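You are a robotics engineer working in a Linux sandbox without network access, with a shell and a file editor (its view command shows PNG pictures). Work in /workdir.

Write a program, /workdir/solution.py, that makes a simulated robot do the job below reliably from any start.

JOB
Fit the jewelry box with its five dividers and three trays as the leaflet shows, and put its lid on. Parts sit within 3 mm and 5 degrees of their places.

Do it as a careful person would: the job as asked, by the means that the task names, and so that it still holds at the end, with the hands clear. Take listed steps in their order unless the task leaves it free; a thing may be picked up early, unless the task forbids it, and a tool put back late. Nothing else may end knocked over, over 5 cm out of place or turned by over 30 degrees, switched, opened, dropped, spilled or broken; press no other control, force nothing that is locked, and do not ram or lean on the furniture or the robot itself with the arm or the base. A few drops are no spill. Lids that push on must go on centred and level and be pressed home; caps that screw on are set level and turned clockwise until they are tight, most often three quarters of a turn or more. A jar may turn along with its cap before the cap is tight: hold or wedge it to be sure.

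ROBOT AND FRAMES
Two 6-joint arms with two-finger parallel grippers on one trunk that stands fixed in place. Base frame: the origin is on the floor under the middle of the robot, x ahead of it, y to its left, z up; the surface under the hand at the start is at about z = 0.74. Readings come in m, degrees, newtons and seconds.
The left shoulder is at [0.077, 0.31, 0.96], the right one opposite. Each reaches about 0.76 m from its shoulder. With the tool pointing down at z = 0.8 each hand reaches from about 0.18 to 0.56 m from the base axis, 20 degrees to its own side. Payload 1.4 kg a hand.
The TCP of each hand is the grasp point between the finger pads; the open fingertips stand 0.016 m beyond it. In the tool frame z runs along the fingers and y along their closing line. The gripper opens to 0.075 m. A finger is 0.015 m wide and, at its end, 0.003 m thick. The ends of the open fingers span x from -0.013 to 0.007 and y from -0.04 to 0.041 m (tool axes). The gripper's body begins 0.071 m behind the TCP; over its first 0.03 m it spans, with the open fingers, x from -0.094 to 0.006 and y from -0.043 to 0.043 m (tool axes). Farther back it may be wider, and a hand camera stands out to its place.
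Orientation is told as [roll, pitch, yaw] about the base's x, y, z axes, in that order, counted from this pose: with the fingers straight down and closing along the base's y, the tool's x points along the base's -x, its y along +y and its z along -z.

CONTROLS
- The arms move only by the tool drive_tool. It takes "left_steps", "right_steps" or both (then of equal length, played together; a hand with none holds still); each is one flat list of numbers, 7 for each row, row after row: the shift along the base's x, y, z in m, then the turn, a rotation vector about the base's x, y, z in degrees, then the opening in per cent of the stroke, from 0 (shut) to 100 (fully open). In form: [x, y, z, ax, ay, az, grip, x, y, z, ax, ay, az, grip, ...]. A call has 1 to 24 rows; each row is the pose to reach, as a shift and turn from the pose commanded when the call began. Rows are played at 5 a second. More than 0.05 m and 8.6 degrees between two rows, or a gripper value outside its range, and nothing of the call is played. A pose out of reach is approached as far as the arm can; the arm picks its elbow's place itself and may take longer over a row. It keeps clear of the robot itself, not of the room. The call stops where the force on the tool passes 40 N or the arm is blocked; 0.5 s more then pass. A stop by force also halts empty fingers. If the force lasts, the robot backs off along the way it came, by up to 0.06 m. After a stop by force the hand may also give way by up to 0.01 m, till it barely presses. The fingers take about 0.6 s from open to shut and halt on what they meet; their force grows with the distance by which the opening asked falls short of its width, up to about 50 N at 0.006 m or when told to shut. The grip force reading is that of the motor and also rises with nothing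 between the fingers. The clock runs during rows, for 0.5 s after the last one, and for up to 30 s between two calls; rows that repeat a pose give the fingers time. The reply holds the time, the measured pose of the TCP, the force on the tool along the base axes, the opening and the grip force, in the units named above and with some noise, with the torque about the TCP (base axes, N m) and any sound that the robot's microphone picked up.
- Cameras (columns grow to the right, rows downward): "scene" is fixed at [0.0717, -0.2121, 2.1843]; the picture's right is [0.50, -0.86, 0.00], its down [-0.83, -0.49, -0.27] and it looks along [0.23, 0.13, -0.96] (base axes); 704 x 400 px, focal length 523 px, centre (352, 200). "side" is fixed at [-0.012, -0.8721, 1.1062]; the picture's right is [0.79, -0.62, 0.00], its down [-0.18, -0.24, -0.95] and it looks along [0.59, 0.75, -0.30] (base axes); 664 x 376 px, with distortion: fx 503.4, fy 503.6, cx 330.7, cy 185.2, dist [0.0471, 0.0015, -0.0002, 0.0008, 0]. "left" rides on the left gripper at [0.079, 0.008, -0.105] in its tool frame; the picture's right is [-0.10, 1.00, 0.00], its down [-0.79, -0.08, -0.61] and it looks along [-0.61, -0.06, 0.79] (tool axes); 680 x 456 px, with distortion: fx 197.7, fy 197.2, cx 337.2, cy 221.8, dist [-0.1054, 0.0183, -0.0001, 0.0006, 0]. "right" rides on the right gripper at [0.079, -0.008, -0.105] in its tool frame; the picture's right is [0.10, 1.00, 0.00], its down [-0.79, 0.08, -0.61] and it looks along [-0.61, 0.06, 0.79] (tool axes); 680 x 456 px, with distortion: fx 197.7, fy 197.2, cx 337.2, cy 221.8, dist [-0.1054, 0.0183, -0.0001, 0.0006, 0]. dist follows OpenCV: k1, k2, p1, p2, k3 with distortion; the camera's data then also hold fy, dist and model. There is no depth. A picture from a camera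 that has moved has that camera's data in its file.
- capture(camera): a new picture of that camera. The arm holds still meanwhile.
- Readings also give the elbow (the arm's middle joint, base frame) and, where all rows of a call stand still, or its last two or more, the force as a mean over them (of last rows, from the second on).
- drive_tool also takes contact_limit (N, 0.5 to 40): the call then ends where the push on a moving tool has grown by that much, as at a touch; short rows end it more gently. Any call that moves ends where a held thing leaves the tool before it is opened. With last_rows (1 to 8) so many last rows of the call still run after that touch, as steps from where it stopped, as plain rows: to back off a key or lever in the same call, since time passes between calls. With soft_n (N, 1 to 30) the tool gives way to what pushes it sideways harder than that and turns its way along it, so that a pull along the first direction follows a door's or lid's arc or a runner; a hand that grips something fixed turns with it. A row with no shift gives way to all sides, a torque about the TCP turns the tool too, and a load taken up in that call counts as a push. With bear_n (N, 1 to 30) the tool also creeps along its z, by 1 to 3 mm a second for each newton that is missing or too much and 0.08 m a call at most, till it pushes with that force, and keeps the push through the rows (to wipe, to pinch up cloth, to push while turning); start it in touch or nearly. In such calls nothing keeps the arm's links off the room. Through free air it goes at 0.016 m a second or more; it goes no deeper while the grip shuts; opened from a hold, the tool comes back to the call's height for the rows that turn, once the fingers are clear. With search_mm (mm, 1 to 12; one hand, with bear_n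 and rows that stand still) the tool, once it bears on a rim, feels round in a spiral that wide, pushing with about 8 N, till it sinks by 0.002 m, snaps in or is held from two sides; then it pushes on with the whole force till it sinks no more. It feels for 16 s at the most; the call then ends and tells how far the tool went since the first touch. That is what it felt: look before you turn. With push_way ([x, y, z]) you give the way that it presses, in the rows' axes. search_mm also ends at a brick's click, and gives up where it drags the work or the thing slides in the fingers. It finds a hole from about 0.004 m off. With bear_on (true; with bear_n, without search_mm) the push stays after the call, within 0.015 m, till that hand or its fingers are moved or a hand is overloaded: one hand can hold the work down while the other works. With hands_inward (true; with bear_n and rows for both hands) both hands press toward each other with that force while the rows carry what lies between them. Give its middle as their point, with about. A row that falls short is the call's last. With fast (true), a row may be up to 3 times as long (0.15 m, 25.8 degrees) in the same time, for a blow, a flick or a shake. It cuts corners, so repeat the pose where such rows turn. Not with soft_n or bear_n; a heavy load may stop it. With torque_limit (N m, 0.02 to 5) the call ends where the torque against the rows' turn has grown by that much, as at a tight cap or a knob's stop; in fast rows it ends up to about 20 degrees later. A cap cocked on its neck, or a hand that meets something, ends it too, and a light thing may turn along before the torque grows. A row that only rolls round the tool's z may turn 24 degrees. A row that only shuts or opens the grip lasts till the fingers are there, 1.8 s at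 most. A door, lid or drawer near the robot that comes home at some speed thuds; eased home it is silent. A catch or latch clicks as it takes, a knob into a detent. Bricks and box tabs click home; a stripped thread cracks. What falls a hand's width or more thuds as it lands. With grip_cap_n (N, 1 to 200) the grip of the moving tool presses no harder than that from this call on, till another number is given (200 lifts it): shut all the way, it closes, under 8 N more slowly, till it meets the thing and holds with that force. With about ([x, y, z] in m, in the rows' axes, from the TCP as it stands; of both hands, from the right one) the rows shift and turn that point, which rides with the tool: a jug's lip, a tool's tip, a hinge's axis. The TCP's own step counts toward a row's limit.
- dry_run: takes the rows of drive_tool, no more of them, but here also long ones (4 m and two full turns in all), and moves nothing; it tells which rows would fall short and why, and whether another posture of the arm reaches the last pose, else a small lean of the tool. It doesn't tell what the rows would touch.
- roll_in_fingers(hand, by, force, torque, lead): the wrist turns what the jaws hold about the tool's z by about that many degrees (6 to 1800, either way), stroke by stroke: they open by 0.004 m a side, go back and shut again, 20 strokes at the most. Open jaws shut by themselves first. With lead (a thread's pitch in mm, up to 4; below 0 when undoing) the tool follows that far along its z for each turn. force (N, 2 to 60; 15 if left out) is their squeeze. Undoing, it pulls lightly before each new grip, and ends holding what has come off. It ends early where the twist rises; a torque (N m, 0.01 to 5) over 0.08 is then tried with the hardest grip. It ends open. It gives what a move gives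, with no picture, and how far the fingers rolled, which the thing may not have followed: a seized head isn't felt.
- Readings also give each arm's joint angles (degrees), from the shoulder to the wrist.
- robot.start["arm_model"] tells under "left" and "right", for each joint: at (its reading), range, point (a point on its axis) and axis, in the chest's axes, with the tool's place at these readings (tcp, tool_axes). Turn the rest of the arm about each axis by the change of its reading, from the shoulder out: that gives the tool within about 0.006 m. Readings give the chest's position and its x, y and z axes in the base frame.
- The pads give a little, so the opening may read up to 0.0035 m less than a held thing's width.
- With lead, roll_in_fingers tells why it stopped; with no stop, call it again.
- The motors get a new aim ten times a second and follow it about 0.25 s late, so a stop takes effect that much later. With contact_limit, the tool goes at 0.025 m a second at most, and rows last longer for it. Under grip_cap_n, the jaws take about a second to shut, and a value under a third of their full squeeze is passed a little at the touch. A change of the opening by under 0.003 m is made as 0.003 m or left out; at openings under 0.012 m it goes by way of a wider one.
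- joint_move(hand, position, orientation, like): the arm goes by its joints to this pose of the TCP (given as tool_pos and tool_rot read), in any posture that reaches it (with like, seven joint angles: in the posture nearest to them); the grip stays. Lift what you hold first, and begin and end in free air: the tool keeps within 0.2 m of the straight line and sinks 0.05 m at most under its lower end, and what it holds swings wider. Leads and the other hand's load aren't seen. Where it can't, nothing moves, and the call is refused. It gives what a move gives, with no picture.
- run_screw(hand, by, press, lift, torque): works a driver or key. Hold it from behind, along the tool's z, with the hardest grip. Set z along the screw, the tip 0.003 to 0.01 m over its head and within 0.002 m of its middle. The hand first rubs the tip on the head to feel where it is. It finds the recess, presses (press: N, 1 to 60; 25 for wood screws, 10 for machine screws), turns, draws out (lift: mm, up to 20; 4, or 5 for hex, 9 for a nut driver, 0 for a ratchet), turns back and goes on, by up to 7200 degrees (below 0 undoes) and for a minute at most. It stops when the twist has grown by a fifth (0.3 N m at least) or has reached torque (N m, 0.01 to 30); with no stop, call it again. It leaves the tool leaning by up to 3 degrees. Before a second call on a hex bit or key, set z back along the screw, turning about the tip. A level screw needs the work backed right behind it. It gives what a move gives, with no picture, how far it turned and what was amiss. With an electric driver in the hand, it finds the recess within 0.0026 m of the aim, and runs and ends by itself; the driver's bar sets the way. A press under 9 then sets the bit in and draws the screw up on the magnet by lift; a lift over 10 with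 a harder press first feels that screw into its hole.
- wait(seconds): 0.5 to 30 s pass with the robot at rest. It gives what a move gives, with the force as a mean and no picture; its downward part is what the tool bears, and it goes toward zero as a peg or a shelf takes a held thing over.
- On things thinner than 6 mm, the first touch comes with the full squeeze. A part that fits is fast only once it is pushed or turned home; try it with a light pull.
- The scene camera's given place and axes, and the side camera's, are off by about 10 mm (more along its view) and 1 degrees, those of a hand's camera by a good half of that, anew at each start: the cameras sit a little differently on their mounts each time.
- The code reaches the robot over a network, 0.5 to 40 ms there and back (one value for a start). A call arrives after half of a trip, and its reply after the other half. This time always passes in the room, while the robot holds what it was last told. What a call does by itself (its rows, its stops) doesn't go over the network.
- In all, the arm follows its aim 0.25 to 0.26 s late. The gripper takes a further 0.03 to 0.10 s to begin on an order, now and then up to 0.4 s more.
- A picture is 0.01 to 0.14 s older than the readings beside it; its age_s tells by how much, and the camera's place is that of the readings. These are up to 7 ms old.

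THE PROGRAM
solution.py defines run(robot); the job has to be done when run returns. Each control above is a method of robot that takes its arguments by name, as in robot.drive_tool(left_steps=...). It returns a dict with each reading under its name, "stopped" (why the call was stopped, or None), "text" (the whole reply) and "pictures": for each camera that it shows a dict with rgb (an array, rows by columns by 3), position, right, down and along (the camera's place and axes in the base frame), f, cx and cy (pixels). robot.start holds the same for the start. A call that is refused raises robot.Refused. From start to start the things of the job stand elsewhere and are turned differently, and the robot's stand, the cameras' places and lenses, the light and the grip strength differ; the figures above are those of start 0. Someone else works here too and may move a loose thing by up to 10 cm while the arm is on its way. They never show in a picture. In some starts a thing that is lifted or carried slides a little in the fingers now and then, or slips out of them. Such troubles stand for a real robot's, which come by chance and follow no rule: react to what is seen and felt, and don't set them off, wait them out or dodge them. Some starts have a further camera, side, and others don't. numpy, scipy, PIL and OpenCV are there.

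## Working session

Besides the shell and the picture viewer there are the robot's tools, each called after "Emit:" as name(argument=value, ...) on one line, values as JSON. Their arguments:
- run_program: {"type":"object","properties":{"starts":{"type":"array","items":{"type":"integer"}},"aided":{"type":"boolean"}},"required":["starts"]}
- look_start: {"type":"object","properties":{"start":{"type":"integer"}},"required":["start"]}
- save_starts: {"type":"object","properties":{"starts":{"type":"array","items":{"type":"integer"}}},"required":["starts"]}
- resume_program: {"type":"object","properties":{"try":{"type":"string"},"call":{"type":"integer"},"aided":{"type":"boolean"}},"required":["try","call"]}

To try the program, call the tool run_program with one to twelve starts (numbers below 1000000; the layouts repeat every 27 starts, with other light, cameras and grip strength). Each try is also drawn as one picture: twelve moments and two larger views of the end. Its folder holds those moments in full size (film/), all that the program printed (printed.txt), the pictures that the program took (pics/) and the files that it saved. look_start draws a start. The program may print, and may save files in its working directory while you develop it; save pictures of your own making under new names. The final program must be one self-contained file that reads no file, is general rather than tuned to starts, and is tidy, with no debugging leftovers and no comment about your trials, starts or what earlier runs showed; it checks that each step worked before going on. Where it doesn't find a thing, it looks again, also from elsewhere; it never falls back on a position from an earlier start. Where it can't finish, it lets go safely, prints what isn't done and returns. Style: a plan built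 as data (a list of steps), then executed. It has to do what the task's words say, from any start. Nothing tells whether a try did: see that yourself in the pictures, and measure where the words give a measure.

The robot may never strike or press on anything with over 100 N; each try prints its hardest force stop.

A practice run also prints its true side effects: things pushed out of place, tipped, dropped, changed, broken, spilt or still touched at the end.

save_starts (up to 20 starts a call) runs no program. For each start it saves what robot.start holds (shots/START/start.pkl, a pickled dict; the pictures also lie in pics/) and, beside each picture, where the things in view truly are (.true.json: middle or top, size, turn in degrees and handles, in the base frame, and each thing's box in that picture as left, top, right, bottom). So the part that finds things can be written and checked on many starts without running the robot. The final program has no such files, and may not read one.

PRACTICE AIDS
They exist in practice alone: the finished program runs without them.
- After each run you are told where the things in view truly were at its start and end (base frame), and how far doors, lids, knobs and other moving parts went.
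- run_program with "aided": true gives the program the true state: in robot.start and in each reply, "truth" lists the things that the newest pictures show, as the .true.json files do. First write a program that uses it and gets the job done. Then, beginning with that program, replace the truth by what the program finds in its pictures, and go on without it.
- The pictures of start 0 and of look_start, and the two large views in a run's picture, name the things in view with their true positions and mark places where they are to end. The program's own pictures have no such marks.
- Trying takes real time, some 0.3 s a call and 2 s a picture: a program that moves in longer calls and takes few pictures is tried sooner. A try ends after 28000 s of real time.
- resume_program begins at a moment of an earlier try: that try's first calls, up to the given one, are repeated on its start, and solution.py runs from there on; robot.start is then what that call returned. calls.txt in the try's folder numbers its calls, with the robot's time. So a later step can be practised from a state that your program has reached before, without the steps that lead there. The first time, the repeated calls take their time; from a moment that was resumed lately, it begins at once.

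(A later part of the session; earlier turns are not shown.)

Emit:
run_program(starts=[15,4,13,8,25,1,5,10], aided=true)

```text
start 15: the program ran to its end; ended at 834 s after 808 calls; force stops 0; side effects: none; picture: runs/021_start15/film.png
truly, at the start (base frame, m): jewelry box middle [0.559, 0.089, 0.771], turned -70.0 degrees; long divider middle [0.593, 0.418, 0.763], turned -83.0 degrees; long divider middle [0.641, 0.424, 0.763], turned -83.0 degrees; short divider middle [0.45, 0.401, 0.763], turned -83.0 degrees; short divider middle [0.498, 0.407, 0.763], turned -83.0 degrees; short divider middle [0.545, 0.412, 0.763], turned -83.0 degrees; red-lined tray middle [0.419, -0.368, 0.756], turned -83.0 degrees; green-lined tray middle [0.499, -0.093, 0.758], turned 75.0 degrees; blue-lined tray middle [0.491, -0.274, 0.758], turned -112.0 degrees; jewelry box lid middle [0.682, -0.246, 0.766], turned 176.0 degrees; tray board middle [0.568, -0.234, 0.744], turned -98.0 degrees
truly, at the end (base frame, m): jewelry box middle [0.369, 0.046, 0.771], turned -89.0 degrees; long divider middle [0.389, 0.046, 0.762], turned -89.0 degrees; long divider middle [0.348, 0.045, 0.762], turned -89.0 degrees; short divider middle [0.369, 0.001, 0.762], turned -179.0 degrees; short divider middle [0.368, 0.045, 0.762], turned -179.0 degrees; short divider middle [0.368, 0.09, 0.762], turned -179.0 degrees; red-lined tray middle [0.368, 0.104, 0.785], turned 91.0 degrees; green-lined tray middle [0.369, 0.045, 0.785], turned 91.0 degrees; blue-lined tray middle [0.37, -0.013, 0.785], turned -89.0 degrees; jewelry box lid middle [0.368, 0.046, 0.814], turned -89.0 degrees; divider board middle [0.567, 0.414, 0.749], turned -84.0 degrees
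#17 slide the box within reach of both arms: the box is not where it was
#144 fit the near long divider: the fingers did not get round the long
#808 done
#808 end t=834 real=970

start 4: the program ran to its end; ended at 832 s after 830 calls; force stops 0; side effects: none; picture: runs/021_start4/film.png
truly, at the start (base frame, m): jewelry box middle [0.485, 0.013, 0.771], turned -76.0 degrees; long divider middle [0.546, 0.294, 0.763], turned -95.0 degrees; long divider middle [0.593, 0.29, 0.763], turned -95.0 degrees; short divider middle [0.402, 0.305, 0.763], turned -95.0 degrees; short divider middle [0.45, 0.302, 0.763], turned -95.0 degrees; short divider middle [0.498, 0.298, 0.763], turned -95.0 degrees; red-lined tray middle [0.433, -0.412, 0.758], turned 165.0 degrees; green-lined tray middle [0.294, -0.125, 0.749], turned -29.0 degrees; blue-lined tray middle [0.432, -0.286, 0.758], turned -90.0 degrees; jewelry box lid middle [0.603, -0.244, 0.766], turned 82.0 degrees; tray board middle [0.514, -0.285, 0.744], turned -90.0 degrees; divider board middle [0.522, 0.296, 0.749], turned -95.0 degrees
truly, at the end (base frame, m): jewelry box middle [0.358, 0.052, 0.771], turned -99.0 degrees; long divider middle [0.379, 0.049, 0.762], turned 81.0 degrees; long divider middle [0.338, 0.055, 0.762], turned -99.0 degrees; short divider middle [0.352, 0.007, 0.762], turned 171.0 degrees; short divider middle [0.359, 0.052, 0.762], turned 171.0 degrees; short divider middle [0.365, 0.097, 0.762], turned 171.0 degrees; red-lined tray middle [0.368, 0.11, 0.785], turned -99.0 degrees; green-lined tray middle [0.358, 0.052, 0.785], turned -99.0 degrees; blue-lined tray middle [0.35, -0.007, 0.785], turned -99.0 degrees; jewelry box lid middle [0.358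, 0.052, 0.814], turned 81.0 degrees; divider board middle [0.523, 0.296, 0.749], turned -95.0 degrees; tray board middle [0.514, -0.285, 0.744], turned -90.0 degrees
#830 done
#830 end t=832 real=974

start 13: the program ran to its end; ended at 827 s after 869 calls; force stops 0; side effects: none; picture: runs/021_start13/film.png
truly, at the start (base frame, m): jewelry box middle [0.458, -0.024, 0.771], turned -82.0 degrees; long divider middle [0.555, 0.284, 0.763], turned -94.0 degrees; long divider middle [0.603, 0.281, 0.763], turned -94.0 degrees; short divider middle [0.411, 0.295, 0.763], turned -94.0 degrees; short divider middle [0.459, 0.291, 0.763], turned -94.0 degrees; short divider middle [0.507, 0.288, 0.763], turned -94.0 degrees; red-lined tray middle [0.401, -0.435, 0.758], turned -110.0 degrees; green-lined tray middle [0.617, -0.167, 0.758], turned -173.0 degrees; blue-lined tray middle [0.457, -0.335, 0.758], turned 91.0 degrees; jewelry box lid middle [0.673, -0.376, 0.766], turned 0.0 degrees; tray board middle [0.523, -0.309, 0.744], turned -91.0 degrees; divider board middle [0.531, 0.286, 0.749], turned -94.0 degrees
truly, at the end (base frame, m): jewelry box middle [0.382, 0.003, 0.771], turned -102.0 degrees; long divider middle [0.402, -0.001, 0.762], turned 78.0 degrees; long divider middle [0.362, 0.008, 0.762], turned 78.0 degrees; short divider middle [0.373, -0.041, 0.762], turned 168.0 degrees; short divider middle [0.382, 0.003, 0.762], turned 168.0 degrees; short divider middle [0.391, 0.048, 0.762], turned 168.0 degrees; red-lined tray middle [0.395, 0.06, 0.785], turned -102.0 degrees; green-lined tray middle [0.382, 0.002, 0.785], turned -102.0 degrees; blue-lined tray middle [0.369, -0.054, 0.785], turned 78.0 degrees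; jewelry box lid middle [0.383, 0.004, 0.814], turned 78.0 degrees; tray board middle [0.523, -0.309, 0.744], turned -91.0 degrees; divider board middle [0.532, 0.286, 0.749], turned -94.0 degrees
#869 done
#869 end t=827 real=987

start 8: the program ran to its end; ended at 776 s after 813 calls; force stops 0; side effects: none; picture: runs/021_start8/film.png
truly, at the start (base frame, m): jewelry box middle [0.516, 0.114, 0.771], turned -59.0 degrees; long divider middle [0.599, 0.417, 0.763], turned -84.0 degrees; long divider middle [0.647, 0.423, 0.763], turned -84.0 degrees; short divider middle [0.456, 0.402, 0.763], turned -84.0 degrees; short divider middle [0.504, 0.407, 0.763], turned -84.0 degrees; short divider middle [0.551, 0.412, 0.763], turned -84.0 degrees; red-lined tray middle [0.451, -0.348, 0.758], turned -148.0 degrees; green-lined tray middle [0.625, -0.09, 0.755], turned -93.0 degrees; blue-lined tray middle [0.44, -0.175, 0.758], turned 78.0 degrees; jewelry box lid middle [0.629, -0.291, 0.766], turned 73.0 degrees; tray board middle [0.544, -0.234, 0.744], turned -98.0 degrees; divider board middle [0.575, 0.415, 0.749], turned -84.0 degrees
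truly, at the end (base frame, m): jewelry box middle [0.388, 0.049, 0.771], turned -100.0 degrees; long divider middle [0.408, 0.046, 0.762], turned -100.0 degrees; long divider middle [0.368, 0.053, 0.762], turned -100.0 degrees; short divider middle [0.381, 0.005, 0.762], turned 170.0 degrees; short divider middle [0.388, 0.049, 0.762], turned 170.0 degrees; short divider middle [0.396, 0.094, 0.762], turned -10.0 degrees; red-lined tray middle [0.399, 0.107, 0.785], turned -100.0 degrees; green-lined tray middle [0.389, 0.049, 0.785], turned -99.0 degrees; blue-lined tray middle [0.379, -0.009, 0.785], turned 81.0 degrees; jewelry box lid middle [0.389, 0.05, 0.814], turned 80.0 degrees; divider board middle [0.569, 0.414, 0.749], turned -84.0 degrees
#813 done
#813 end t=776 real=928

start 25: the program ran to its end; ended at 790 s after 827 calls; force stops 0; side effects: none; picture: runs/021_start25/film.png
truly, at the start (base frame, m): jewelry box middle [0.549, 0.094, 0.771], turned -113.0 degrees; long divider middle [0.617, 0.385, 0.763], turned -90.0 degrees; long divider middle [0.665, 0.385, 0.763], turned -90.0 degrees; short divider middle [0.473, 0.385, 0.763], turned -90.0 degrees; short divider middle [0.521, 0.385, 0.763], turned -90.0 degrees; short divider middle [0.569, 0.385, 0.763], turned -90.0 degrees; red-lined tray middle [0.368, -0.313, 0.756], turned -96.0 degrees; green-lined tray middle [0.36, -0.041, 0.753], turned 86.0 degrees; blue-lined tray middle [0.45, -0.182, 0.758], turned 72.0 degrees; jewelry box lid middle [0.7, -0.264, 0.766], turned 27.0 degrees; tray board middle [0.548, -0.221, 0.744], turned -94.0 degrees; divider board middle [0.593, 0.385, 0.749], turned -90.0 degrees
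truly, at the end (base frame, m): jewelry box middle [0.344, 0.129, 0.771], turned -102.0 degrees; long divider middle [0.365, 0.125, 0.762], turned -102.0 degrees; long divider middle [0.325, 0.134, 0.762], turned -102.0 degrees; short divider middle [0.336, 0.085, 0.762], turned 168.0 degrees; short divider middle [0.345, 0.129, 0.762], turned 168.0 degrees; short divider middle [0.354, 0.174, 0.762], turned 168.0 degrees; red-lined tray middle [0.357, 0.188, 0.785], turned -102.0 degrees; green-lined tray middle [0.345, 0.131, 0.785], turned 78.0 degrees; blue-lined tray middle [0.332, 0.071, 0.785], turned 78.0 degrees; jewelry box lid middle [0.345, 0.128, 0.814], turned 78.0 degrees; divider board middle [0.584, 0.383, 0.749], turned -90.0 degrees
#827 done
#827 end t=790 real=957

start 1: the program ran to its end; ended at 1036 s after 972 calls; force stops 0; side effects: none; picture: runs/021_start1/film.png
truly, at the start (base frame, m): jewelry box middle [0.503, 0.11, 0.771], turned -72.0 degrees; long divider middle [0.594, 0.389, 0.763], turned -92.0 degrees; long divider middle [0.642, 0.387, 0.763], turned -92.0 degrees; short divider middle [0.45, 0.395, 0.763], turned -92.0 degrees; short divider middle [0.498, 0.393, 0.763], turned -92.0 degrees; short divider middle [0.546, 0.391, 0.763], turned -92.0 degrees; red-lined tray middle [0.545, -0.28, 0.758], turned 35.0 degrees; green-lined tray middle [0.683, 0.01, 0.749], turned -117.0 degrees; blue-lined tray middle [0.471, -0.121, 0.758], turned 48.0 degrees; jewelry box lid middle [0.706, -0.259, 0.766], turned 78.0 degrees; tray board middle [0.579, -0.215, 0.744], turned -92.0 degrees
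truly, at the end (base frame, m): jewelry box middle [0.381, 0.056, 0.771], turned -79.0 degrees; long divider middle [0.401, 0.059, 0.762], turned -79.0 degrees; long divider middle [0.361, 0.052, 0.762], turned -79.0 degrees; short divider middle [0.39, 0.012, 0.762], turned -169.0 degrees; short divider middle [0.381, 0.056, 0.762], turned -169.0 degrees; short divider middle [0.372, 0.1, 0.762], turned 11.0 degrees; red-lined tray middle [0.369, 0.114, 0.785], turned 101.0 degrees; green-lined tray middle [0.382, 0.056, 0.785], turned -79.0 degrees; blue-lined tray middle [0.394, -0.002, 0.785], turned 101.0 degrees; jewelry box lid middle [0.382, 0.056, 0.814], turned 101.0 degrees; divider board middle [0.57, 0.39, 0.749], turned -92.0 degrees
#326 fit the middle short divider: the left arm stopped: stopped in row 10 (left hand): the held thing left the tool; the commanded pose is now the measured one
#777 put the lid on: the right arm stopped: stopped in row 4 (right hand): the held thing left the tool; the commanded pose is now the measured one
#885 put the lid on: the box does not show where it should
#972 done
#972 end t=1036 real=1213

start 5: the program ran to its end; ended at 954 s after 955 calls; force stops 0; side effects: none; picture: runs/021_start5/film.png
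truly, at the start (base frame, m): jewelry box middle [0.495, 0.058, 0.771], turned -68.0 degrees; long divider middle [0.544, 0.35, 0.763], turned -91.0 degrees; long divider middle [0.592, 0.349, 0.763], turned -91.0 degrees; short divider middle [0.4, 0.353, 0.763], turned -91.0 degrees; short divider middle [0.448, 0.352, 0.763], turned -91.0 degrees; short divider middle [0.496, 0.351, 0.763], turned -91.0 degrees; red-lined tray middle [0.38, -0.426, 0.754], turned 101.0 degrees; green-lined tray middle [0.474, -0.148, 0.758], turned -113.0 degrees; blue-lined tray middle [0.415, -0.291, 0.758], turned 37.0 degrees; jewelry box lid middle [0.631, -0.359, 0.766], turned -48.0 degrees; tray board middle [0.517, -0.258, 0.744], turned -95.0 degrees; divider board middle [0.52, 0.351, 0.749], turned -91.0 degrees
truly, at the end (base frame, m): jewelry box middle [0.382, 0.036, 0.771], turned -98.0 degrees; long divider middle [0.403, 0.033, 0.762], turned 82.0 degrees; long divider middle [0.362, 0.039, 0.762], turned -98.0 degrees; short divider middle [0.376, -0.009, 0.762], turned 172.0 degrees; short divider middle [0.382, 0.036, 0.762], turned 172.0 degrees; short divider middle [0.388, 0.081, 0.762], turned 172.0 degrees; red-lined tray middle [0.391, 0.095, 0.785], turned -98.0 degrees; green-lined tray middle [0.383, 0.035, 0.785], turned -98.0 degrees; blue-lined tray middle [0.375, -0.024, 0.785], turned 82.0 degrees; jewelry box lid middle [0.382, 0.036, 0.814], turned 82.0 degrees; divider board middle [0.521, 0.351, 0.749], turned -91.0 degrees; tray board middle [0.517, -0.258, 0.744], turned -95.0 degrees
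#894 put the lid on: the box does not show where it should
#955 done
#955 end t=954 real=1123

start 10: the program ran to its end; ended at 976 s after 973 calls; force stops 0; side effects: none; picture: runs/021_start10/film.png
truly, at the start (base frame, m): jewelry box middle [0.475, 0.163, 0.771], turned -105.0 degrees; long divider middle [0.541, 0.452, 0.763], turned -88.0 degrees; long divider middle [0.589, 0.454, 0.763], turned -88.0 degrees; short divider middle [0.397, 0.447, 0.763], turned -88.0 degrees; short divider middle [0.445, 0.449, 0.763], turned -88.0 degrees; short divider middle [0.493, 0.45, 0.763], turned -88.0 degrees; red-lined tray middle [0.363, -0.255, 0.758], turned 86.0 degrees; green-lined tray middle [0.311, -0.038, 0.754], turned 23.0 degrees; blue-lined tray middle [0.444, -0.115, 0.758], turned -104.0 degrees; jewelry box lid middle [0.64, -0.212, 0.766], turned -96.0 degrees; divider board middle [0.517, 0.451, 0.749], turned -88.0 degrees; tray board middle [0.511, -0.138, 0.744], turned -93.0 degrees
truly, at the end (base frame, m): jewelry box middle [0.326, 0.126, 0.771], turned -80.0 degrees; long divider middle [0.347, 0.13, 0.762], turned -80.0 degrees; long divider middle [0.306, 0.122, 0.762], turned -80.0 degrees; short divider middle [0.334, 0.082, 0.762], turned -170.0 degrees; short divider middle [0.326, 0.126, 0.762], turned -169.0 degrees; short divider middle [0.318, 0.171, 0.762], turned -170.0 degrees; red-lined tray middle [0.316, 0.184, 0.785], turned 100.0 degrees; green-lined tray middle [0.326, 0.125, 0.785], turned 100.0 degrees; blue-lined tray middle [0.338, 0.068, 0.785], turned -80.0 degrees; jewelry box lid middle [0.326, 0.127, 0.814], turned -80.0 degrees; divider board middle [0.517, 0.451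, 0.749], turned -88.0 degrees
#714 put the green tray in the middle: the green does not sit in its place
#973 done
#973 end t=976 real=1132
```

```bash
cd /workdir; cat tmp/sel.sh; for r in 15 4 13 8 25 1 5 10; do echo == $r; awk '/put_in \(.lid/{f=1} f' runs/021_start$r/say.txt | grep -E "tuck|watch|PRINT|wiggle|approach" | cut -c1-230; done | head -150
```

```text
#!/bin/bash
awk -F'#' -v lo=$2 -v hi=$3 '{split($2,a," "); if (a[1]>=lo && a[1]<=hi) print "#"$2}' /workdir/runs/$1/say.txt | cut -c1-${4:-230}
== 15
#738 approach lid right pitch 35 roll 0 w 14.0 cost 1.8 [ 685.4 -241.7  746. ] 176
#768 watch R:lid 0.81/266/s0 L:box 0.85/201/s1 L:lid 0.94/288/s3 rel [12.8  0.8 24.6 -0.4 -1.3 -1.9] ERR [0.4 1.1 0.6]
#776 watch R:lid 0.84/268/s0 L:lid 0.94/291/s1 L:box 0.71/181/s0>0.71/181/s0 rel [ 2.  -1.4 14.3  0.2 -0.1  0.2] ERR [1.  0.5 0.3]
#783 watch R:lid 0.83/267/s0 L:lid 0.90/291/s0 L:box 0.81/140/s0 rel [ 1.9 -1.8  8.5  0.2 -0.1  0.2] ERR [0.9 1.2 0.5]
#793 watch R:lid 0.88/263/s3 L:lid 0.93/245/s1 L:box 0.94/88/s0 rel [ 0.6 -0.4  0.1  0.1 -0.  -0. ] ERR [0.6 0.6 0.1]
#796 watch R:lid 0.85/265/s1 L:lid 0.93/245/s0 L:box 0.94/88/s0 rel [ 0.6 -0.4  0.1  0.  -0.   0. ] ERR [0.6 0.6 0.1]
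#803 watch R:lid 0.97/340/s1 L:lid 0.93/301/s2 L:box 0.94/88/s0 R:box 0.87/86/s4 rel [-0.1 -0.7  0.5 -0.1  0.  -0.1] ERR [-0.1  0.4  0.5]
#808 PRINT done
#808 PRINT end t=834 real=970
== 4
#722 approach lid right pitch 30 roll 4 w 14.0 cost 1.4 [ 604.9 -241.4  745.8] 82
#754 watch R:lid 0.91/217/s0 L:box 0.79/354/s0 L:lid 0.93/317/s2 rel [-4.5 -8.9 24.1 -0.4 -0.3  0.2] ERR [1.1 0.2 0.1]
#762 watch R:lid 0.91/222/s0 L:box 0.79/270/s0 L:lid 0.98/298/s1 rel [-1.7 -3.3 14.7  0.1  0.1  0.2] ERR [ 0.9  0.1 -0.3]
#770 watch R:lid 0.92/221/s0 L:box 0.78/263/s0 L:lid 0.98/328/s0 rel [-1.  -2.1  9.6  0.1  0.1  0.1] ERR [ 0.7  0.2 -0.4]
#782 watch R:lid 0.92/222/s0 L:box 0.97/153/s0 L:lid 0.96/225/s0 rel [-3.8 -1.3  4.2 -0.   0.5  0.1] ERR [ 1.3 -0.5  0.2]
#792 watch R:lid 0.92/222/s0 L:box 0.76/275/s0 L:lid 0.98/298/s0 rel [-0.4 -2.5 14.3 -0.1 -0.  -0.1] ERR [ 0.3 -0.4  0.3]
#798 watch R:lid 0.92/223/s0 L:box 0.79/262/s0 L:lid 0.98/331/s0 rel [-1.3 -1.9  8.6 -0.2 -0.1 -0.1] ERR [ 0.5 -0.5  0.6]
#798 tuck bias [-1.6 -2.3]
#808 tucked ['-6.6,-5.6,9.8|0.3 f4.8', '-6.1,-4.9,1.3|0.1 f5.2']
#817 watch R:lid 0.92/177/s3 L:lid 0.97/330/s0 L:box 0.95/150/s31>0.95/150/s1 rel [-0.1 -0.1  0.4 -0.1  0.  -0.2] ERR [-0.1 -0.1  0.4]
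#820 watch R:lid 0.91/193/s2 L:box 0.96/153/s0 L:lid 0.94/222/s1 rel [ 0.2 -0.4  0.3 -0.  -0.  -0.2] ERR [ 0.2 -0.4  0.3]
#827 watch L:lid 0.99/335/s0 R:lid 0.99/350/s11 L:box 0.99/178/s1 R:box 0.99/86/s2 rel [-0.7 -0.6  0.6  0.   0.  -0.1] ERR [-0.7 -0.6  0.6]
#830 PRINT done
#830 PRINT end t=832 real=974
== 13
#710 approach lid right pitch 35 roll 0 w 14.0 cost 1.8 [ 667.3 -382.5  745.6] -1
#739 watch R:lid 0.79/251/s0 L:box 0.88/348/s1 L:lid 0.94/275/s1 rel [ 3.3  0.4 25.7 -2.  -1.9 -0.8] ERR [0.8 0.6 0.7]
#747 watch R:lid 0.85/258/s0 L:box 0.82/316/s0 L:lid 0.95/281/s2 rel [-1.7  2.  15.3  0.1  0.2 -0.1] ERR [0.7 0.4 0.3]
#754 watch R:lid 0.82/254/s0 L:box 0.80/263/s0 L:lid 0.97/296/s0 rel [-1.6  1.3  8.5  0.1 -0.   0.3] ERR [0.5 0.7 0.5]
#765 watch R:lid 0.88/257/s0 L:box 0.87/217/s1 L:lid 0.98/296/s0 rel [-1.9  1.4  4.8  0.   0.   0.1] ERR [0.3 0.9 0.8]
#774 watch R:lid 0.82/248/s0 L:box 0.75/314/s0 L:lid 0.96/285/s0 rel [-0.5 -0.1 13.  -0.3 -0.6  0. ] ERR [0.3 0.2 0. ]
#780 watch R:lid 0.85/253/s0 L:box 0.80/264/s0 L:lid 0.98/285/s0 rel [-2.   1.   9.  -0.1 -0.3  0.1] ERR [0.1 0.4 1. ]
#780 tuck bias [-2.3  1.5]
#787 tucked ['-7.2,-3.3,11.3|0.4 f4.6', '-8.0,-1.3,4.4|0.2 f2.0']
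#798 watch R:lid 0.83/253/s2 L:lid 0.97/288/s1 L:box 0.99/154/s15 rel [-4.8 -0.4  3.2 -0.2  1.4  0.8] ERR [0.5 0.8 0.2]
#806 watch R:lid 0.80/253/s1 L:box 0.86/317/s1 L:lid 0.94/293/s1 rel [ 0.1  2.9 14.7  0.2 -0.5 -0.1] ERR [-1.1 -1.5  1.7]
#814 watch R:lid 0.85/258/s1 L:box 0.87/263/s0 L:lid 0.97/283/s0 rel [-1.4  1.8  8.1 -0.1 -0.2  0.1] ERR [-0.8 -1.1  1.1]
#823 watch R:lid 0.87/254/s2 L:box 0.92/224/s0 L:lid 0.97/304/s0 rel [-2.   2.6  6.   0.3  0.1  0.1] ERR [-1.4 -0.4  2. ]
#832 watch R:lid 0.81/252/s1 L:box 0.81/314/s0 L:lid 0.95/292/s0 rel [-0.4  0.2 14.  -0.  -0.3  0.1] ERR [-0.5  0.2  1. ]
#839 watch R:lid 0.86/257/s1 L:box 0.81/263/s0 L:lid 0.96/331/s0 rel [-1.5  0.6  7.2 -0.1 -0.2 -0.2] ERR [-0.6  0.8  1.2]
#839 tuck bias [-2.3  1.5]
#845 tucked ['-5.2,-3.5,11.6|0.3 f2.1', '-3.9,-1.7,3.6|0.0 f1.4']
#856 watch R:lid 0.87/257/s0 L:lid 0.97/276/s1 L:box 0.99/153/s18 rel [-1.5  0.2  1.4 -0.2 -0.1  0.1] ERR [-0.3 -0.5  1.4]
#860 watch R:lid 0.86/257/s0 L:lid 0.98/276/s1 L:box 0.99/153/s2 rel [-0.9  0.3  1.2 -0.2 -0.   0.2] ERR [ 0.3 -0.4  1.2]
#867 watch L:lid 0.99/299/s0 L:box 0.99/154/s0 R:box 0.98/149/s3 R:lid 0.83/258/s3 rel [-0.3  0.4  1.  -0.1 -0.1 -0.3] ERR [ 0.9 -0.4  1. ]
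#869 PRINT done
#869 PRINT end t=827 real=987
== 8
#709 approach lid right pitch 20 roll 8 w 14.0 cost 1.9 [ 636.9 -298.5  746.2] 74
#737 watch R:lid 0.96/246/s0 L:box 0.80/351/s0 L:lid 0.96/277/s1 rel [ 3.6 -4.3 24.2 -0.7 -2.6  0.6] ERR [ 0.2 -0.5  1.2]
#746 watch R:lid 0.97/247/s0 L:box 0.80/305/s0 L:lid 0.98/274/s1 rel [-3.1  0.4 15.1  0.2  0.2 -0. ] ERR [ 0.1 -0.1  1.1]
#753 watch R:lid 0.97/247/s0 L:box 0.80/263/s0 L:lid 0.98/325/s0 rel [-2.   0.2  8.   0.  -0.1 -0. ] ERR [ 0.1 -0.4  1. ]
#764 watch R:lid 0.97/246/s0 L:box 0.88/207/s0 L:lid 0.97/276/s0 rel [-4.6  0.6  5.1 -0.1  0.5  0. ] ERR [-0.1 -0.7  1.1]
#775 watch R:lid 0.96/247/s0 L:box 0.84/269/s0 L:lid 0.97/245/s1 rel [-2.6  0.8 12.7  0.3  0.1 -0. ] ERR [-0.3 -0.9  0.7]
#781 watch R:lid 0.96/246/s0 L:box 0.80/263/s0 L:lid 0.98/325/s0 rel [-2.5  1.2  8.7  0.1 -0.2 -0.2] ERR [-0.2 -0.5  0.7]
#781 tuck bias [-2.8  0.2]
#791 tucked ['-7.8,-3.5,9.3|0.2 f3.3', '-5.8,-1.3,2.8|-0.4 f5.8']
#800 watch R:lid 0.96/198/s1 L:lid 0.97/269/s1 L:box 0.98/151/s32>0.99/151/s1 rel [-0.2  0.9  0.6  0.   0.1  0.1] ERR [1.  0.1 0.6]
#803 watch R:lid 0.96/199/s0 L:box 0.99/154/s0 L:lid 0.97/225/s0 rel [-0.4  0.7  0.8  0.   0.1  0.1] ERR [ 0.8 -0.1  0.8]
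#810 watch L:lid 0.99/287/s0 L:box 0.98/154/s0 R:box 1.00/147/s3 R:lid 0.99/198/s1 rel [-0.5  0.7  0.8 -0.1  0.1  0. ] ERR [ 0.7 -0.1  0.8]
#813 PRINT done
#813 PRINT end t=776 real=928
== 25
#722 approach lid right pitch 40 roll 4 w 14.0 cost 3.2 [ 707.6 -269.5  746. ] 28
#752 watch R:lid 0.80/249/s0 L:box 0.93/243/s0 L:lid 0.98/212/s1 rel [ 9.3 -3.5 20.1 -0.  -2.7 -0.5] ERR [0.3 0.8 0.1]
#759 watch R:lid 0.80/254/s1 L:box 0.81/244/s0 L:lid 0.96/182/s2 rel [ 0.6  1.6 14.2 -0.  -0.2  0.1] ERR [0.5 1.6 0.2]
#766 watch R:lid 0.80/258/s0 L:box 0.82/238/s0 L:lid 0.97/216/s0 rel [-1.6  2.4  8.8  0.1  0.1  0.3] ERR [ 0.8  0.9 -0.2]
#777 watch R:lid 0.78/258/s1 L:box 0.89/193/s0 L:lid 0.96/173/s1 rel [-2.3  2.1  4.7  0.1  0.3  0. ] ERR [0.2 0.5 0.7]
#785 watch R:lid 0.79/255/s0 L:box 0.83/242/s0 L:lid 0.96/184/s0 rel [ 2.8  1.8 13.4 -0.2 -0.6 -0.1] ERR [-0.1  0.2  0.4]
#792 watch R:lid 0.82/258/s0 L:box 0.82/238/s0 L:lid 0.96/217/s0 rel [-1.   3.5  8.9  0.1  0.1  0.1] ERR [-0.3  0.5  0.9]
#792 tuck bias [-0.5  2.8]
#801 tucked ['-8.7,-1.8,8.2|0.1 f3.1', '-7.6,0.8,1.8|-0.2 f11.7']
#812 watch R:lid 0.87/211/s5 L:box 0.96/142/s40>0.99/142/s1 L:lid 0.96/216/s1 rel [ 1.6  1.4  1.  -0.3 -0.1 -0.1] ERR [ 0.8  0.3 -0. ]
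#817 watch R:lid 0.85/251/s1 L:box 0.99/143/s0 L:lid 0.96/168/s2 rel [ 1.6  1.5  0.5 -0.2 -0.3 -0. ] ERR [0.7 0.3 0.5]
#824 watch R:lid 0.96/305/s0 R:box 1.00/148/s0 L:box 0.94/141/s0 L:lid 0.98/241/s0 rel [ 0.5  0.9  0.9 -0.  -0.   0.1] ERR [-0.3 -0.2  0.9]
#827 PRINT done
#827 PRINT end t=790 real=957
== 1
#750 approach lid right pitch 40 roll 0 w 60.0 cost 4.8 [ 711.2 -260.1  746. ] 78
#777 PRINT put the lid on: the right arm stopped: stopped in row 4 (right hand): the held thing left the tool; the commanded pose is now the measured one
#786 approach lid right pitch 30 roll 4 w 14.0 cost 1.4 [ 626.2 -225.4  749.1] 80
#814 watch R:lid 0.84/249/s0 L:box 0.88/260/s0 L:lid 0.97/214/s3 rel [ 8.7 -3.3 23.8 -1.  -2.6  0.4] ERR [ 0.3 -0.5  0.8]
#823 watch R:lid 0.84/254/s0 L:box 0.72/271/s0 L:lid 0.95/216/s3 rel [ 2.5  2.8 15.   0.2 -0.1 -0.2] ERR [ 0.9 -0.   1. ]
#830 watch R:lid 0.83/254/s0 L:box 0.80/230/s0 L:lid 0.96/215/s1 rel [ 1.6  3.5  8.4  0.1 -0.  -0.2] ERR [ 0.8 -0.4  0.4]
#841 watch R:lid 0.81/253/s1 L:box 0.80/229/s1 L:lid 0.96/218/s1 rel [ 0.4  4.2  5.2  0.1  0.3 -0.2] ERR [ 1.7 -0.2  0.2]
#850 watch R:lid 0.82/253/s1 L:box 0.70/272/s0>0.57/268/s1 L:lid 0.97/218/s0 rel [ 3.5  1.3 13.1 -0.1 -0.4 -0.2] ERR [ 1.1 -0.3  0.1]
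#857 watch R:lid 0.85/236/s1 L:box 0.79/237/s0 L:lid 0.97/184/s0 rel [ 3.1  3.2  8.3  0.  -0.4 -0.3] ERR [1.4 0.4 0.3]
#857 tuck bias [1.1 2.6]
#867 tucked ['-6.1,0.5,7.7|0.3 f3.8', '-2.6,1.8,1.9|-0.2 f7.9']
#875 watch R:lid 0.79/253/s7 L:box 0.66/239/s39>0.69/240/s3 L:lid 0.97/210/s2 rel [2.8 0.4 5.  1.  0.8 0.2] ERR [ 2.1 -4.8  0. ]
#885 watch R:lid 0.84/252/s4 L:boxX0.58/280/s1>0.61/273/s1 L:lid 0.96/215/s0 rel [ 2.3  3.3 12.8  0.2 -0.2 -0. ] ERR [ 1.5 -5.8  0.8]
#885 PRINT put the lid on: the box does not show where it should
#899 watch R:lid 0.85/254/s11 L:box 0.80/206/s1 L:lid 0.97/300/s1 rel [ 6.8  2.4 21.6 -1.5 -2.9 -0.3] ERR [1.4 0.6 0.6]
#905 watch R:lid 0.86/258/s0 L:lid 0.96/300/s3 L:box 0.77/186/s1 rel [ 2.4  1.4 12.8 -0.2 -0.5 -0. ] ERR [ 2.1  0.4 -0.2]
#912 watch R:lid 0.85/257/s0 L:lid 0.97/263/s1 L:box 0.93/146/s1 rel [1.  1.4 9.  0.  0.2 0.1] ERR [ 1.9  0.2 -0. ]
#924 watch R:lid 0.84/258/s0 L:lid 0.98/300/s2 L:box 0.94/141/s1 rel [0.4 3.1 4.8 0.2 0.5 0.1] ERR [ 1.  -0.1 -0.2]
#933 watch R:lid 0.87/258/s0 L:lid 0.97/305/s1 L:box 0.78/190/s0 rel [ 2.9  2.3 13.9 -0.2 -0.2 -0.1] ERR [ 1.5  0.6 -0.1]
#942 watch R:lid 0.87/257/s0 L:lid 0.98/295/s0 L:box 0.95/141/s1 rel [ 1.1  1.9  6.6 -0.  -0.1  0.2] ERR [ 1.9  0.7 -0.4]
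#942 tuck bias [1.1 2.6]
#951 tucked ['-5.1,0.6,8.3|0.1 f3.7', '-1.7,0.7,0.4|-0.6 f0.0']
#955 watch R:lid 0.84/251/s9 L:lid 0.97/302/s3 L:box 0.95/87/s30>0.97/87/s0 rel [ 1.1  0.5 -0.3 -0.   0.6 -0.3] ERR [ 2.  -0.7 -0.3]
#960 watch R:lid 0.88/256/s0 L:lid 0.96/244/s2 L:box 0.97/90/s0 rel [ 0.8  0.9 -0.7 -0.3  0.6  0.1] ERR [ 1.8 -0.2 -0.7]
#967 watch R:lid 0.98/286/s2 L:lid 0.97/320/s1 L:box 0.97/90/s0 R:box 0.96/83/s4 rel [-0.4  0.6  0.1 -0.   0.7 -0. ] ERR [-0.4 -0.4  0.1]
#972 PRINT done
#972 PRINT end t=1036 real=1213
== 5
#794 approach lid right pitch 25 roll 0 w 14.0 cost 0.4 [ 634.7 -356.9  746.3] 132
#825 watch R:lid 0.92/253/s4 L:box 0.79/219/s0 L:lid 0.96/220/s3 rel [15.1  5.2 20.9  0.9 -2.7 -0.7] ERR [-0.1 -0.2  0.9]
#835 watch R:lid 0.93/227/s0 L:box 0.68/229/s2>0.70/232/s2 L:lid 0.97/223/s1 rel [ 2.2 -1.1 13.6  0.1  0.1 -0.2] ERR [ 0.1 -0.4  0.6]
#841 watch R:lid 0.95/265/s0 L:box 0.75/152/s1 L:lid 0.97/189/s1 rel [ 2.8 -2.   8.7  0.1 -0.1  0.2] ERR [-0.5 -0.5  0.7]
#852 watch R:lid 0.95/262/s0 L:box 0.81/142/s1 L:lid 0.97/217/s0 rel [ 1.4 -2.5  5.4 -0.2  0.5 -0. ] ERR [ 0.3 -0.6  0.4]
#862 watch R:lid 0.94/226/s0 L:box 0.68/212/s0>0.71/231/s0 L:lid 0.98/223/s0 rel [ 2.6 -1.4 14.1 -0.1 -0.1  0. ] ERR [ 0.4 -0.7  1.1]
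#869 watch R:lid 0.94/267/s0 L:box 0.74/153/s0 L:lid 0.98/190/s0 rel [ 2.4 -1.6  8.9  0.  -0.   0. ] ERR [ 0.3 -0.9  0.9]
#869 tuck bias [ 2.5 -1.3]
#876 tucked ['9.1,7.2,12.4|-0.7 f1.1', '4.0,4.5,6.1|0.2 f3.4']
#885 watch R:lid 0.89/224/s10 L:box 0.66/158/s1>0.82/135/s1 L:lid 0.96/220/s3 rel [ 1.   2.2  7.2  1.2 -1.2 -0.3] ERR [-0.1 -0.2  1.2]
#894 watch R:lid 0.91/228/s4 L:boxX0.54/212/s0>0.64/232/s0 L:lid 0.98/221/s2 rel [ 3.2 -3.4 13.3  0.  -0.4  0.1] ERR [-0.3 -0.8  1.3]
#894 PRINT put the lid on: the box does not show where it should
#908 watch R:lid 0.92/271/s9 L:box 0.93/350/s0 L:lid 0.95/337/s0 rel [11.9 -1.4 21.6 -0.8 -1.8 -0.5] ERR [0.1 0.3 0.6]
#918 watch R:lid 0.88/234/s0 L:box 0.77/300/s0 L:lid 0.98/298/s0 rel [ 3.2 -0.7 13.5  0.3 -0.2  0.2] ERR [ 0.1 -0.2  0.5]
#924 watch R:lid 0.92/271/s0 L:box 0.81/264/s0 L:lid 0.98/319/s0 rel [ 2.9 -0.8  8.4  0.1 -0.2  0.1] ERR [ 0.8 -0.1  0.4]
#941 watch R:lid 0.94/269/s3 L:box 1.00/174/s1 L:lid 0.98/273/s0 rel [ 1.   0.2  0.2  0.1 -0.   0.1] ERR [1.  0.2 0.2]
#945 watch R:lid 0.94/269/s1 L:lid 0.98/309/s1 L:box 0.99/163/s0 rel [ 1.   0.1  0.1  0.1 -0.1  0.1] ERR [0.9 0.1 0.1]
#952 watch L:lid 0.99/317/s0 L:box 0.99/153/s0 R:box 0.99/144/s0 R:lid 0.99/208/s4 rel [ 0.1 -0.4  0.7 -0.1  0.1  0.2] ERR [ 0.1 -0.3  0.7]
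#955 PRINT done
#955 PRINT end t=954 real=1123
== 10
#870 approach lid right pitch 30 roll 0 w 60.0 cost 3.0 [ 638.8 -205.7  746.1] 84
#899 watch R:lid 0.77/256/s0 L:box 0.79/209/s0 L:lid 0.92/185/s2 rel [-4.2 -6.  24.6 -1.1  1.7  0.5] ERR [1.6 0.5 0.6]
#908 watch R:lid 0.73/271/s0 L:box 0.77/175/s0 L:lid 0.97/169/s3 rel [-1.6 -2.4 15.1 -0.4  0.  -0.1] ERR [0.9 0.3 0.1]
#915 watch R:lid 0.73/273/s0 L:box 0.74/189/s0 L:lid 0.92/195/s1 rel [-1.4 -0.5  6.3  0.3  0.  -0.3] ERR [0.7 0.1 0.3]
#929 watch R:lid 0.75/252/s0 L:box 0.89/140/s0 L:lid 0.95/150/s1 rel [-3.2  0.5  3.8  0.2  0.4 -0.4] ERR [ 1.1  0.7 -0.2]
#937 watch R:lid 0.77/271/s0 L:box 0.79/156/s0 L:lid 0.93/161/s1 rel [-2.1 -3.9 12.8 -0.5 -0.1  0. ] ERR [-0.4 -0.   0.8]
#945 watch R:lid 0.75/272/s0 L:box 0.75/182/s0 L:lid 0.90/199/s1 rel [-2.7 -1.8  8.4 -0.2  0.1  0.3] ERR [0.8 0.6 0.4]
#945 tuck bias [-2.5 -1.2]
#955 tucked ['-4.4,-0.7,10.9|0.4 f4.6', '-3.5,-1.6,2.5|-0.1 f5.5']
#960 watch R:lid 0.86/268/s1 L:lid 0.97/170/s1 L:box 0.84/134/s9 rel [-0.5 -0.6  0.4  0.1 -0.2  0.1] ERR [ 0.4 -0.8  0.4]
#963 watch R:lid 0.86/271/s0 L:box 0.86/138/s0 L:lid 0.97/176/s0 rel [ 0.1 -0.4  0.3  0.1 -0.2  0.1] ERR [ 1.  -0.6  0.3]
#970 watch R:lid 0.86/318/s1 R:box 0.99/150/s0 L:box 0.87/143/s0 L:lid 0.97/278/s0 rel [-1.  -0.7  0.9 -0.  -0.1  0. ] ERR [-0.  -0.9  0.9]
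#973 PRINT done
#973 PRINT end t=976 real=1132
```

```bash
cd /workdir; tmp/sel.sh 021_start15 0 30; echo; tmp/sel.sh 021_start15 120 165; echo; tmp/sel.sh 021_start10 630 800 260; echo; tmp/sel.sh 021_start1 300 380 260
```

```text
#3 survey box(560,90,-71) board(570,415,97) board(572,-230,81) long(595,415,97) long(642,423,97) short(547,410,97) short(452,398,97) short(500,403,97) red(425,-367,96) green(502,-92,75) blue(495,-272,68) lid(682,-245,176)
#6 look L:box 0.93/480/s0
#11 look R:box 0.98/535/s1
#11 slide [559.8  87.4] -71 -> [360.  45.] -90
#11 approach box left pitch 10 roll 0 w 11.0 cost 0.0 [559.8  87.4 740. ] -71
#17 look L:boxX0.10/250/s10>0.62/306/s27
#17 PRINT slide the box within reach of both arms: the box is not where it was
#20 survey box(505,87,-70) board(570,412,97) board(572,-233,81) long(595,412,97) long(642,418,97) short(547,407,97) short(452,395,97) short(500,400,97) red(423,-370,96) green(502,-95,75) blue(495,-275,68) lid(682,-248,176)
#20 slide [505.   87.5] -70 -> [360.  45.] -90
#20 approach box left pitch 10 roll 0 w 11.0 cost 0.0 [505.   87.5 740. ] -70
#23 look L:box 0.69/433/s0>0.69/433/s0
#26 look L:box 0.75/439/s3

#120 watch L:long 0.90/49/s0 R:box 0.97/341/s0 L:box 1.00/264/s1 R:long 0.90/26/s0 rel [ 0.9 -0.3 -0.1 -0.1 -0.2 -0.1] ERR [ 0.5  0.2 -0.3]
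#126 watch R:box 0.98/419/s2 L:box 0.99/334/s2 L:long 1.00/126/s0 R:long 0.97/152/s0 rel [ 0.9 -0.4  0.1 -0.3 -0.2 -0.2] ERR [ 0.5  0.2 -0.1]
#126 truth [('long ', 0.3, 20.0, 22.0, 0)]
#126 ==== put_in ('long', 0, -20.5, 0) t=189 real=208
#126 approach long left pitch 0 roll -15 w 6.0 cost 6.9 [643.3 423.4 749.2] 97
#129 look L:long 0.96/289/s1 L:short 0.96/150/s0 L:short 1.00/160/s0
#132 look L:long 0.94/300/s1 L:short 0.99/155/s0 L:short 0.99/162/s0
#144 look L:long 0.93/232/s1 L:short 1.00/122/s1 L:short 0.99/156/s1
#144 PRINT fit the near long divider: the fingers did not get round the long
#149 survey box(371,44,-89) board(571,417,97) board(575,-231,81) long(645,425,97) short(549,410,97) short(452,402,97) short(499,409,97) red(425,-370,96) green(505,-93,76) blue(497,-275,68) lid(685,-245,176)
#149 ==== put_in ('long', 0, -20.5, 0) t=221 real=250
#149 approach long left pitch 0 roll -15 w 6.0 cost 6.4 [644.8 424.6 749.2] 97
#152 look L:long 0.95/290/s0 L:short 0.98/150/s1 L:short 1.00/162/s3
#155 look L:long 0.94/299/s0 L:short 1.00/157/s0 L:short 0.99/162/s0

#631 look L:green 0.90/463/s2
#642 look L:green 0.83/420/s0
#643 gripped w 4.9 miss [ 1.2  0.9  0.2 -0.1 -0.1 -0.1] err [ 3.9  0.5 -2.6  0.6 -0.6 -2.1]
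#647 look L:green 0.86/402/s0
#647 hold [-1.5  0.1  0.1  0.1 -0.7 -0.5] w 4.9
#650 look R:box 0.70/374/s6>0.70/374/s3
#654 watch L:green 0.91/358/s1 R:box 0.63/345/s0>0.66/343/s1 L:box 0.75/207/s1 R:green?0.55/43/s3 rel [ 0.1 -1.8 50.9 -0.   1.2  0.6] ERR [-0.5  1.4 -0.1]
#664 watch L:green 0.79/395/s0 R:box 0.60/312/s0>0.62/311/s1 L:box 0.81/188/s1 R:green?0.38/38/s3 rel [ 3.3  0.7 35.6  0.  -0.2 -0.3] ERR [0.  1.3 0.6]
#671 watch L:green 0.76/396/s0 R:box 0.62/301/s0>0.63/299/s0 L:box 0.87/186/s1 R:green?0.22/31/s2 rel [ 3.2  0.5 29.7 -0.1 -0.1  0.1] ERR [-0.   1.1 -0.3]
#677    lower True 6 2.9,-0.0,28.1|-0.0 f-1.3 ; 3.5,0.4,26.4|0.1 f-0.6 ; 2.7,0.2,24.7|0.1 f-0.6 ; 3.5,-0.1,23.3|-0.1 f-0.1 ; 3.7,-0.1,22.2|-0.1 f-1.3 ; 3.3,0.0,20.7|0.0 f0.2 F [-0.1  0.5  1.1]
#680 watch L:green 0.79/398/s0 R:box 0.67/356/s0>0.67/356/s1 L:box 0.91/229/s0 R:green?0.68/80/s1 rel [ 3.1  0.2 20.5  0.2 -0.3  0.2] ERR [-0.2  0.8  0.5]
#684    lower True 4 3.0,-0.1,19.7|0.3 f1.0 ; 2.0,0.4,17.1|0.4 f-0.5 ; 2.8,-0.6,16.5|0.1 f-0.4 ; 2.5,-0.5,13.6|0.0 f-0.2 F [0.4 0.4 0.7]
#693    lower False 7 -0.1,0.0,0.4|-0.0 f2.7 ; 0.2,-0.1,-0.4|-0.1 f8.2 F [-0.4  0.9  9.1]
#696 watch L:green 0.94/271/s2 R:box 0.62/370/s0>0.66/371/s0 L:box 0.92/285/s1 R:green 0.53/138/s28>0.83/136/s1 rel [ 0.7 -0.6  5.8  0.3  2.8 -0.2] ERR [0.  0.5 5.8]
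#696    wiggle
#697    lower True 0  F [-1.   0.1  9. ]
#697    lower False 0  F [-1.   0.1  9. ]
#700 watch L:green 0.82/331/s18 R:box 0.66/363/s1>0.67/362/s0 L:box 0.93/286/s1 R:green 0.80/136/s8 rel [-1.1 -0.3  1.8  0.1  1.6  0.2] ERR [-2.2 -0.1  1.8]
#701    wiggle
#702    lower True 0  F [ 1.  -0.7 -0.6]
#705    lower False 3 -1.8,-0.4,3.4|0.2 f-0.9 ; -0.8,-0.8,2.6|0.1 f6.4 F [ 1.9 -1.5  7.3]
#708 watch L:green 0.90/328/s5 R:box 0.68/366/s2>0.69/364/s1 L:box 0.94/288/s2 R:green 0.80/144/s11 rel [-0.6 -0.6  1.6  0.   0.3  0.1] ERR [-1.7  0.6  1.6]
#714 watch L:green 0.97/347/s1 R:box 0.62/368/s1>0.65/367/s1 L:box 0.92/314/s4 R:green 0.70/196/s10>0.88/195/s3 rel [-1.  -4.4  2.8 -0.1  1.5  0.8] ERR [-1.8 -3.2  2.8]
#714 PRINT put the green tray in the middle: the green does not sit in its place
#717 survey box(333,135,-80) board(520,450,92) board(513,-131,87) blue(443,-109,76) lid(638,-205,84)
#717 ==== put_in ('green', -0.3, 0, 0, (3, 2)) t=730 real=866
#717 approach green left pitch 10 roll 0 w 6.0 cost 0.0 [328.  135.4 778.8] 101
#720 look L:green 0.96/279/s3 L:box 0.68/370/s30>0.69/373/s6
#723 look L:green 0.92/298/s3 L:box 0.92/252/s15
#734 look L:green 0.92/263/s1 L:box 0.88/258/s8
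#735 gripped w 4.9 miss [-0.6  0.6 -0.1 -0.1  0.1  0. ] err [ 5.4  6.6 -1.3  0.6 -1.7 -1.1]
#739 look L:green 0.89/402/s0
#739 hold [ 0.  -0.2  0.5  0.1 -1.  -0.6] w 4.9
#742 look R:box 0.91/416/s7
#746 watch L:green 0.89/393/s0 R:box 0.91/422/s0 L:box 0.80/199/s2 R:green 0.97/134/s1 rel [ 1.9 -0.1 49.7 -0.2  0.2  0.3] ERR [-0.4  0.3 -0.3]
#756 watch L:green 0.80/394/s0 R:box 0.92/398/s1 L:box 0.83/185/s1 R:green 0.93/125/s1 rel [ 3.   0.8 35.4  0.1 -0.1  0.1] ERR [-0.4  0.4  0.4]
#762 watch L:green 0.83/399/s0 R:box 0.92/393/s0 R:green 0.92/165/s0 L:box 0.86/187/s1 rel [ 2.5  0.2 30.4  0.1 -0.1  0.1] ERR [0.2 0.5 0.4]
#769    lower True 7 2.8,0.4,29.4|0.1 f-1.0 ; 2.9,0.5,27.7|0.1 f-1.2 ; 2.9,0.4,25.9|0.1 f-0.1 ; 2.2,-0.3,24.6|0.1 f-0.7 ; 2.6,-0.5,23.1|-0.1 f-1.7 ; 3.0,0.4,21.5|-0.1 f0.0 ; 3.4,0.5,19.8|-0.1 f-1.0 F [-0.6 -0.6  0.2]
#772 watch L:green 0.86/397/s0 R:box 0.93/391/s0 L:box 0.93/227/s1 R:green 0.84/129/s0 rel [ 3.4  0.6 20.1  0.  -0.2 -0. ] ERR [-0.   0.2  0.1]
#776    lower True 4 2.9,-0.2,19.4|-0.1 f-1.2 ; 2.3,-0.1,17.1|-0.1 f0.0 ; 2.8,-0.1,15.6|-0.0 f-1.0 ; 2.2,-0.3,14.1|-0.1 f-0.5 F [ 0.3 -0.6  0.7]
#784    lower False 6 0.3,-0.2,0.7|-0.0 f-0.6 ; 0.0,0.2,-0.1|0.0 f4.3 F [-1.3 -0.3  5.5]
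#787 watch L:green 0.90/274/s0 R:box 0.94/406/s1 L:box 0.96/281/s1 R:green 0.84/139/s1 rel [ 1.1 -0.6  0.1 -0.  -0.2 -0.1] ERR [0.  0.6 0.1]
#793 watch R:box 0.96/435/s0 L:green 0.96/316/s1 L:box 0.92/305/s1 R:green 0.92/219/s1 rel [ 1.4 -0.5  0.  -0.  -0.4 -0.4] ERR [0.2 0.7 0. ]
#793 truth [('long ', -0.1, 20.4, 22.0, 0), ('long ', -0.1, -21.4, 22.0, 0), ('short', 44.7, -0.5, 22.0, 0), ('short', -0.0, 0.0, 22.0, 0), ('short', -44.9, -0.4, 22.0, 0), ('red-l', -59.0, 0.3, 45.0, 0), ('green', 0.8, -1.2, 45.0, 0)]
#793 ==== put_in ('blue', 59.4, 0, 0, (-1.5, 0.3)) t=804 real=950
#793 approach blue right pitch 10 roll 0 w 6.0 cost 0.0 [ 443.4 -109.9  749.2] 76
#796 look R:blue 1.00/507/s3
#799 look R:blue 0.97/464/s2

#301 watch L:box 0.94/517/s2 R:box 0.94/418/s0 L:short 1.00/72/s0 R:short?- rel [-0.3  0.1  0.3 -0.1 -0.4 -0.1] ERR [-0.3 -0.3  0.1]
#301 truth [('long ', -0.1, 20.4, 22.0, 0), ('long ', 0.1, -20.4, 22.0, 0), ('short', 44.9, 0.4, 22.0, 0)]
#301 ==== put_in ('short', 0, 0, 90) t=310 real=372
#301 approach short left pitch 0 roll 0 w 6.0 cost 0.0 [500.6 402.2 748.8] 88
#304 look L:short 1.00/70/s0 L:short 0.97/121/s1
#307 look L:short 0.99/70/s0 L:short 0.90/116/s1
#318 look L:short 0.94/72/s1 L:short 0.98/104/s1
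#319 gripped w 5.2 miss [-0.2 -0.7  0.7 -0.5  0.5 -0.1] err [ 1.8  4.9 -2.5  0.6  1.4 -1.8]
#323 look L:short 1.00/30/s0
#323 hold [ 0.1 -0.1 -0.6  0.2 -0.7 -0.2] w 5.2
#325 look R:box 0.94/418/s0
#326 !! stopped in row 10 (left hand): the held thing left the tool; the commanded pose is now the measured one []
#326 PRINT fit the middle short divider: the left arm stopped: stopped in row 10 (left hand): the held thing left the tool; the commanded pose is now the measured one
#335 look L:box 0.93/314/s0
#335 examined short True [498.5 279.3 746.9] tilt 3 ['L:short 1.00/185/s0'] ERR [ 0.4  1.3 -1.4] [([0.395, 0.004, 0.762], 0), ([0.497, 0.277, 0.763], 0), ([0.546, 0.391, 0.763], 0)]
#335 survey box(386,50,-79) board(573,398,88) board(582,-214,88) short(548,399,88) short(498,279,66) red(548,-280,35) green(685,13,63) blue(472,-120,48) lid(710,-260,78)
#335 ==== put_in ('short', 0, 0, 90) t=363 real=445
#335 approach short left pitch 0 roll 0 w 6.0 cost 0.0 [498.5 279.3 746.9] 66
#338 look L:short 0.99/73/s2 L:short 0.96/122/s2
#341 look L:short 1.00/71/s0 L:short 0.98/41/s0
#352 look L:short 1.00/71/s3 L:short?-
#353 gripped w 5.2 miss [-0.9  0.9  0.6  0.6 -0.1 -0.1] err [-1.1  3.3 -0.9  1.2  1.4 -1.8]
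#357 look L:short 1.00/29/s0
#357 hold [ 1.1 -0.1 -0.5  0.7  0.3 -0.2] w 5.2
#360 look R:box 0.98/486/s0
#364 watch L:short 1.00/30/s0 L:box 0.96/504/s4 R:box 0.98/450/s0 R:short 0.90/94/s0 rel [-1.7  6.3 78.3  0.9  0.2  0.9] ERR [ 0.1 -0.4  0.1]
#375 watch L:short 1.00/31/s0 L:box 0.94/482/s1 R:box 0.99/411/s1 R:short 0.93/95/s0 rel [-0.2  1.4 61.7  0.2  0.1 -0.1] ERR [-0.5 -0.6  0.5]
```

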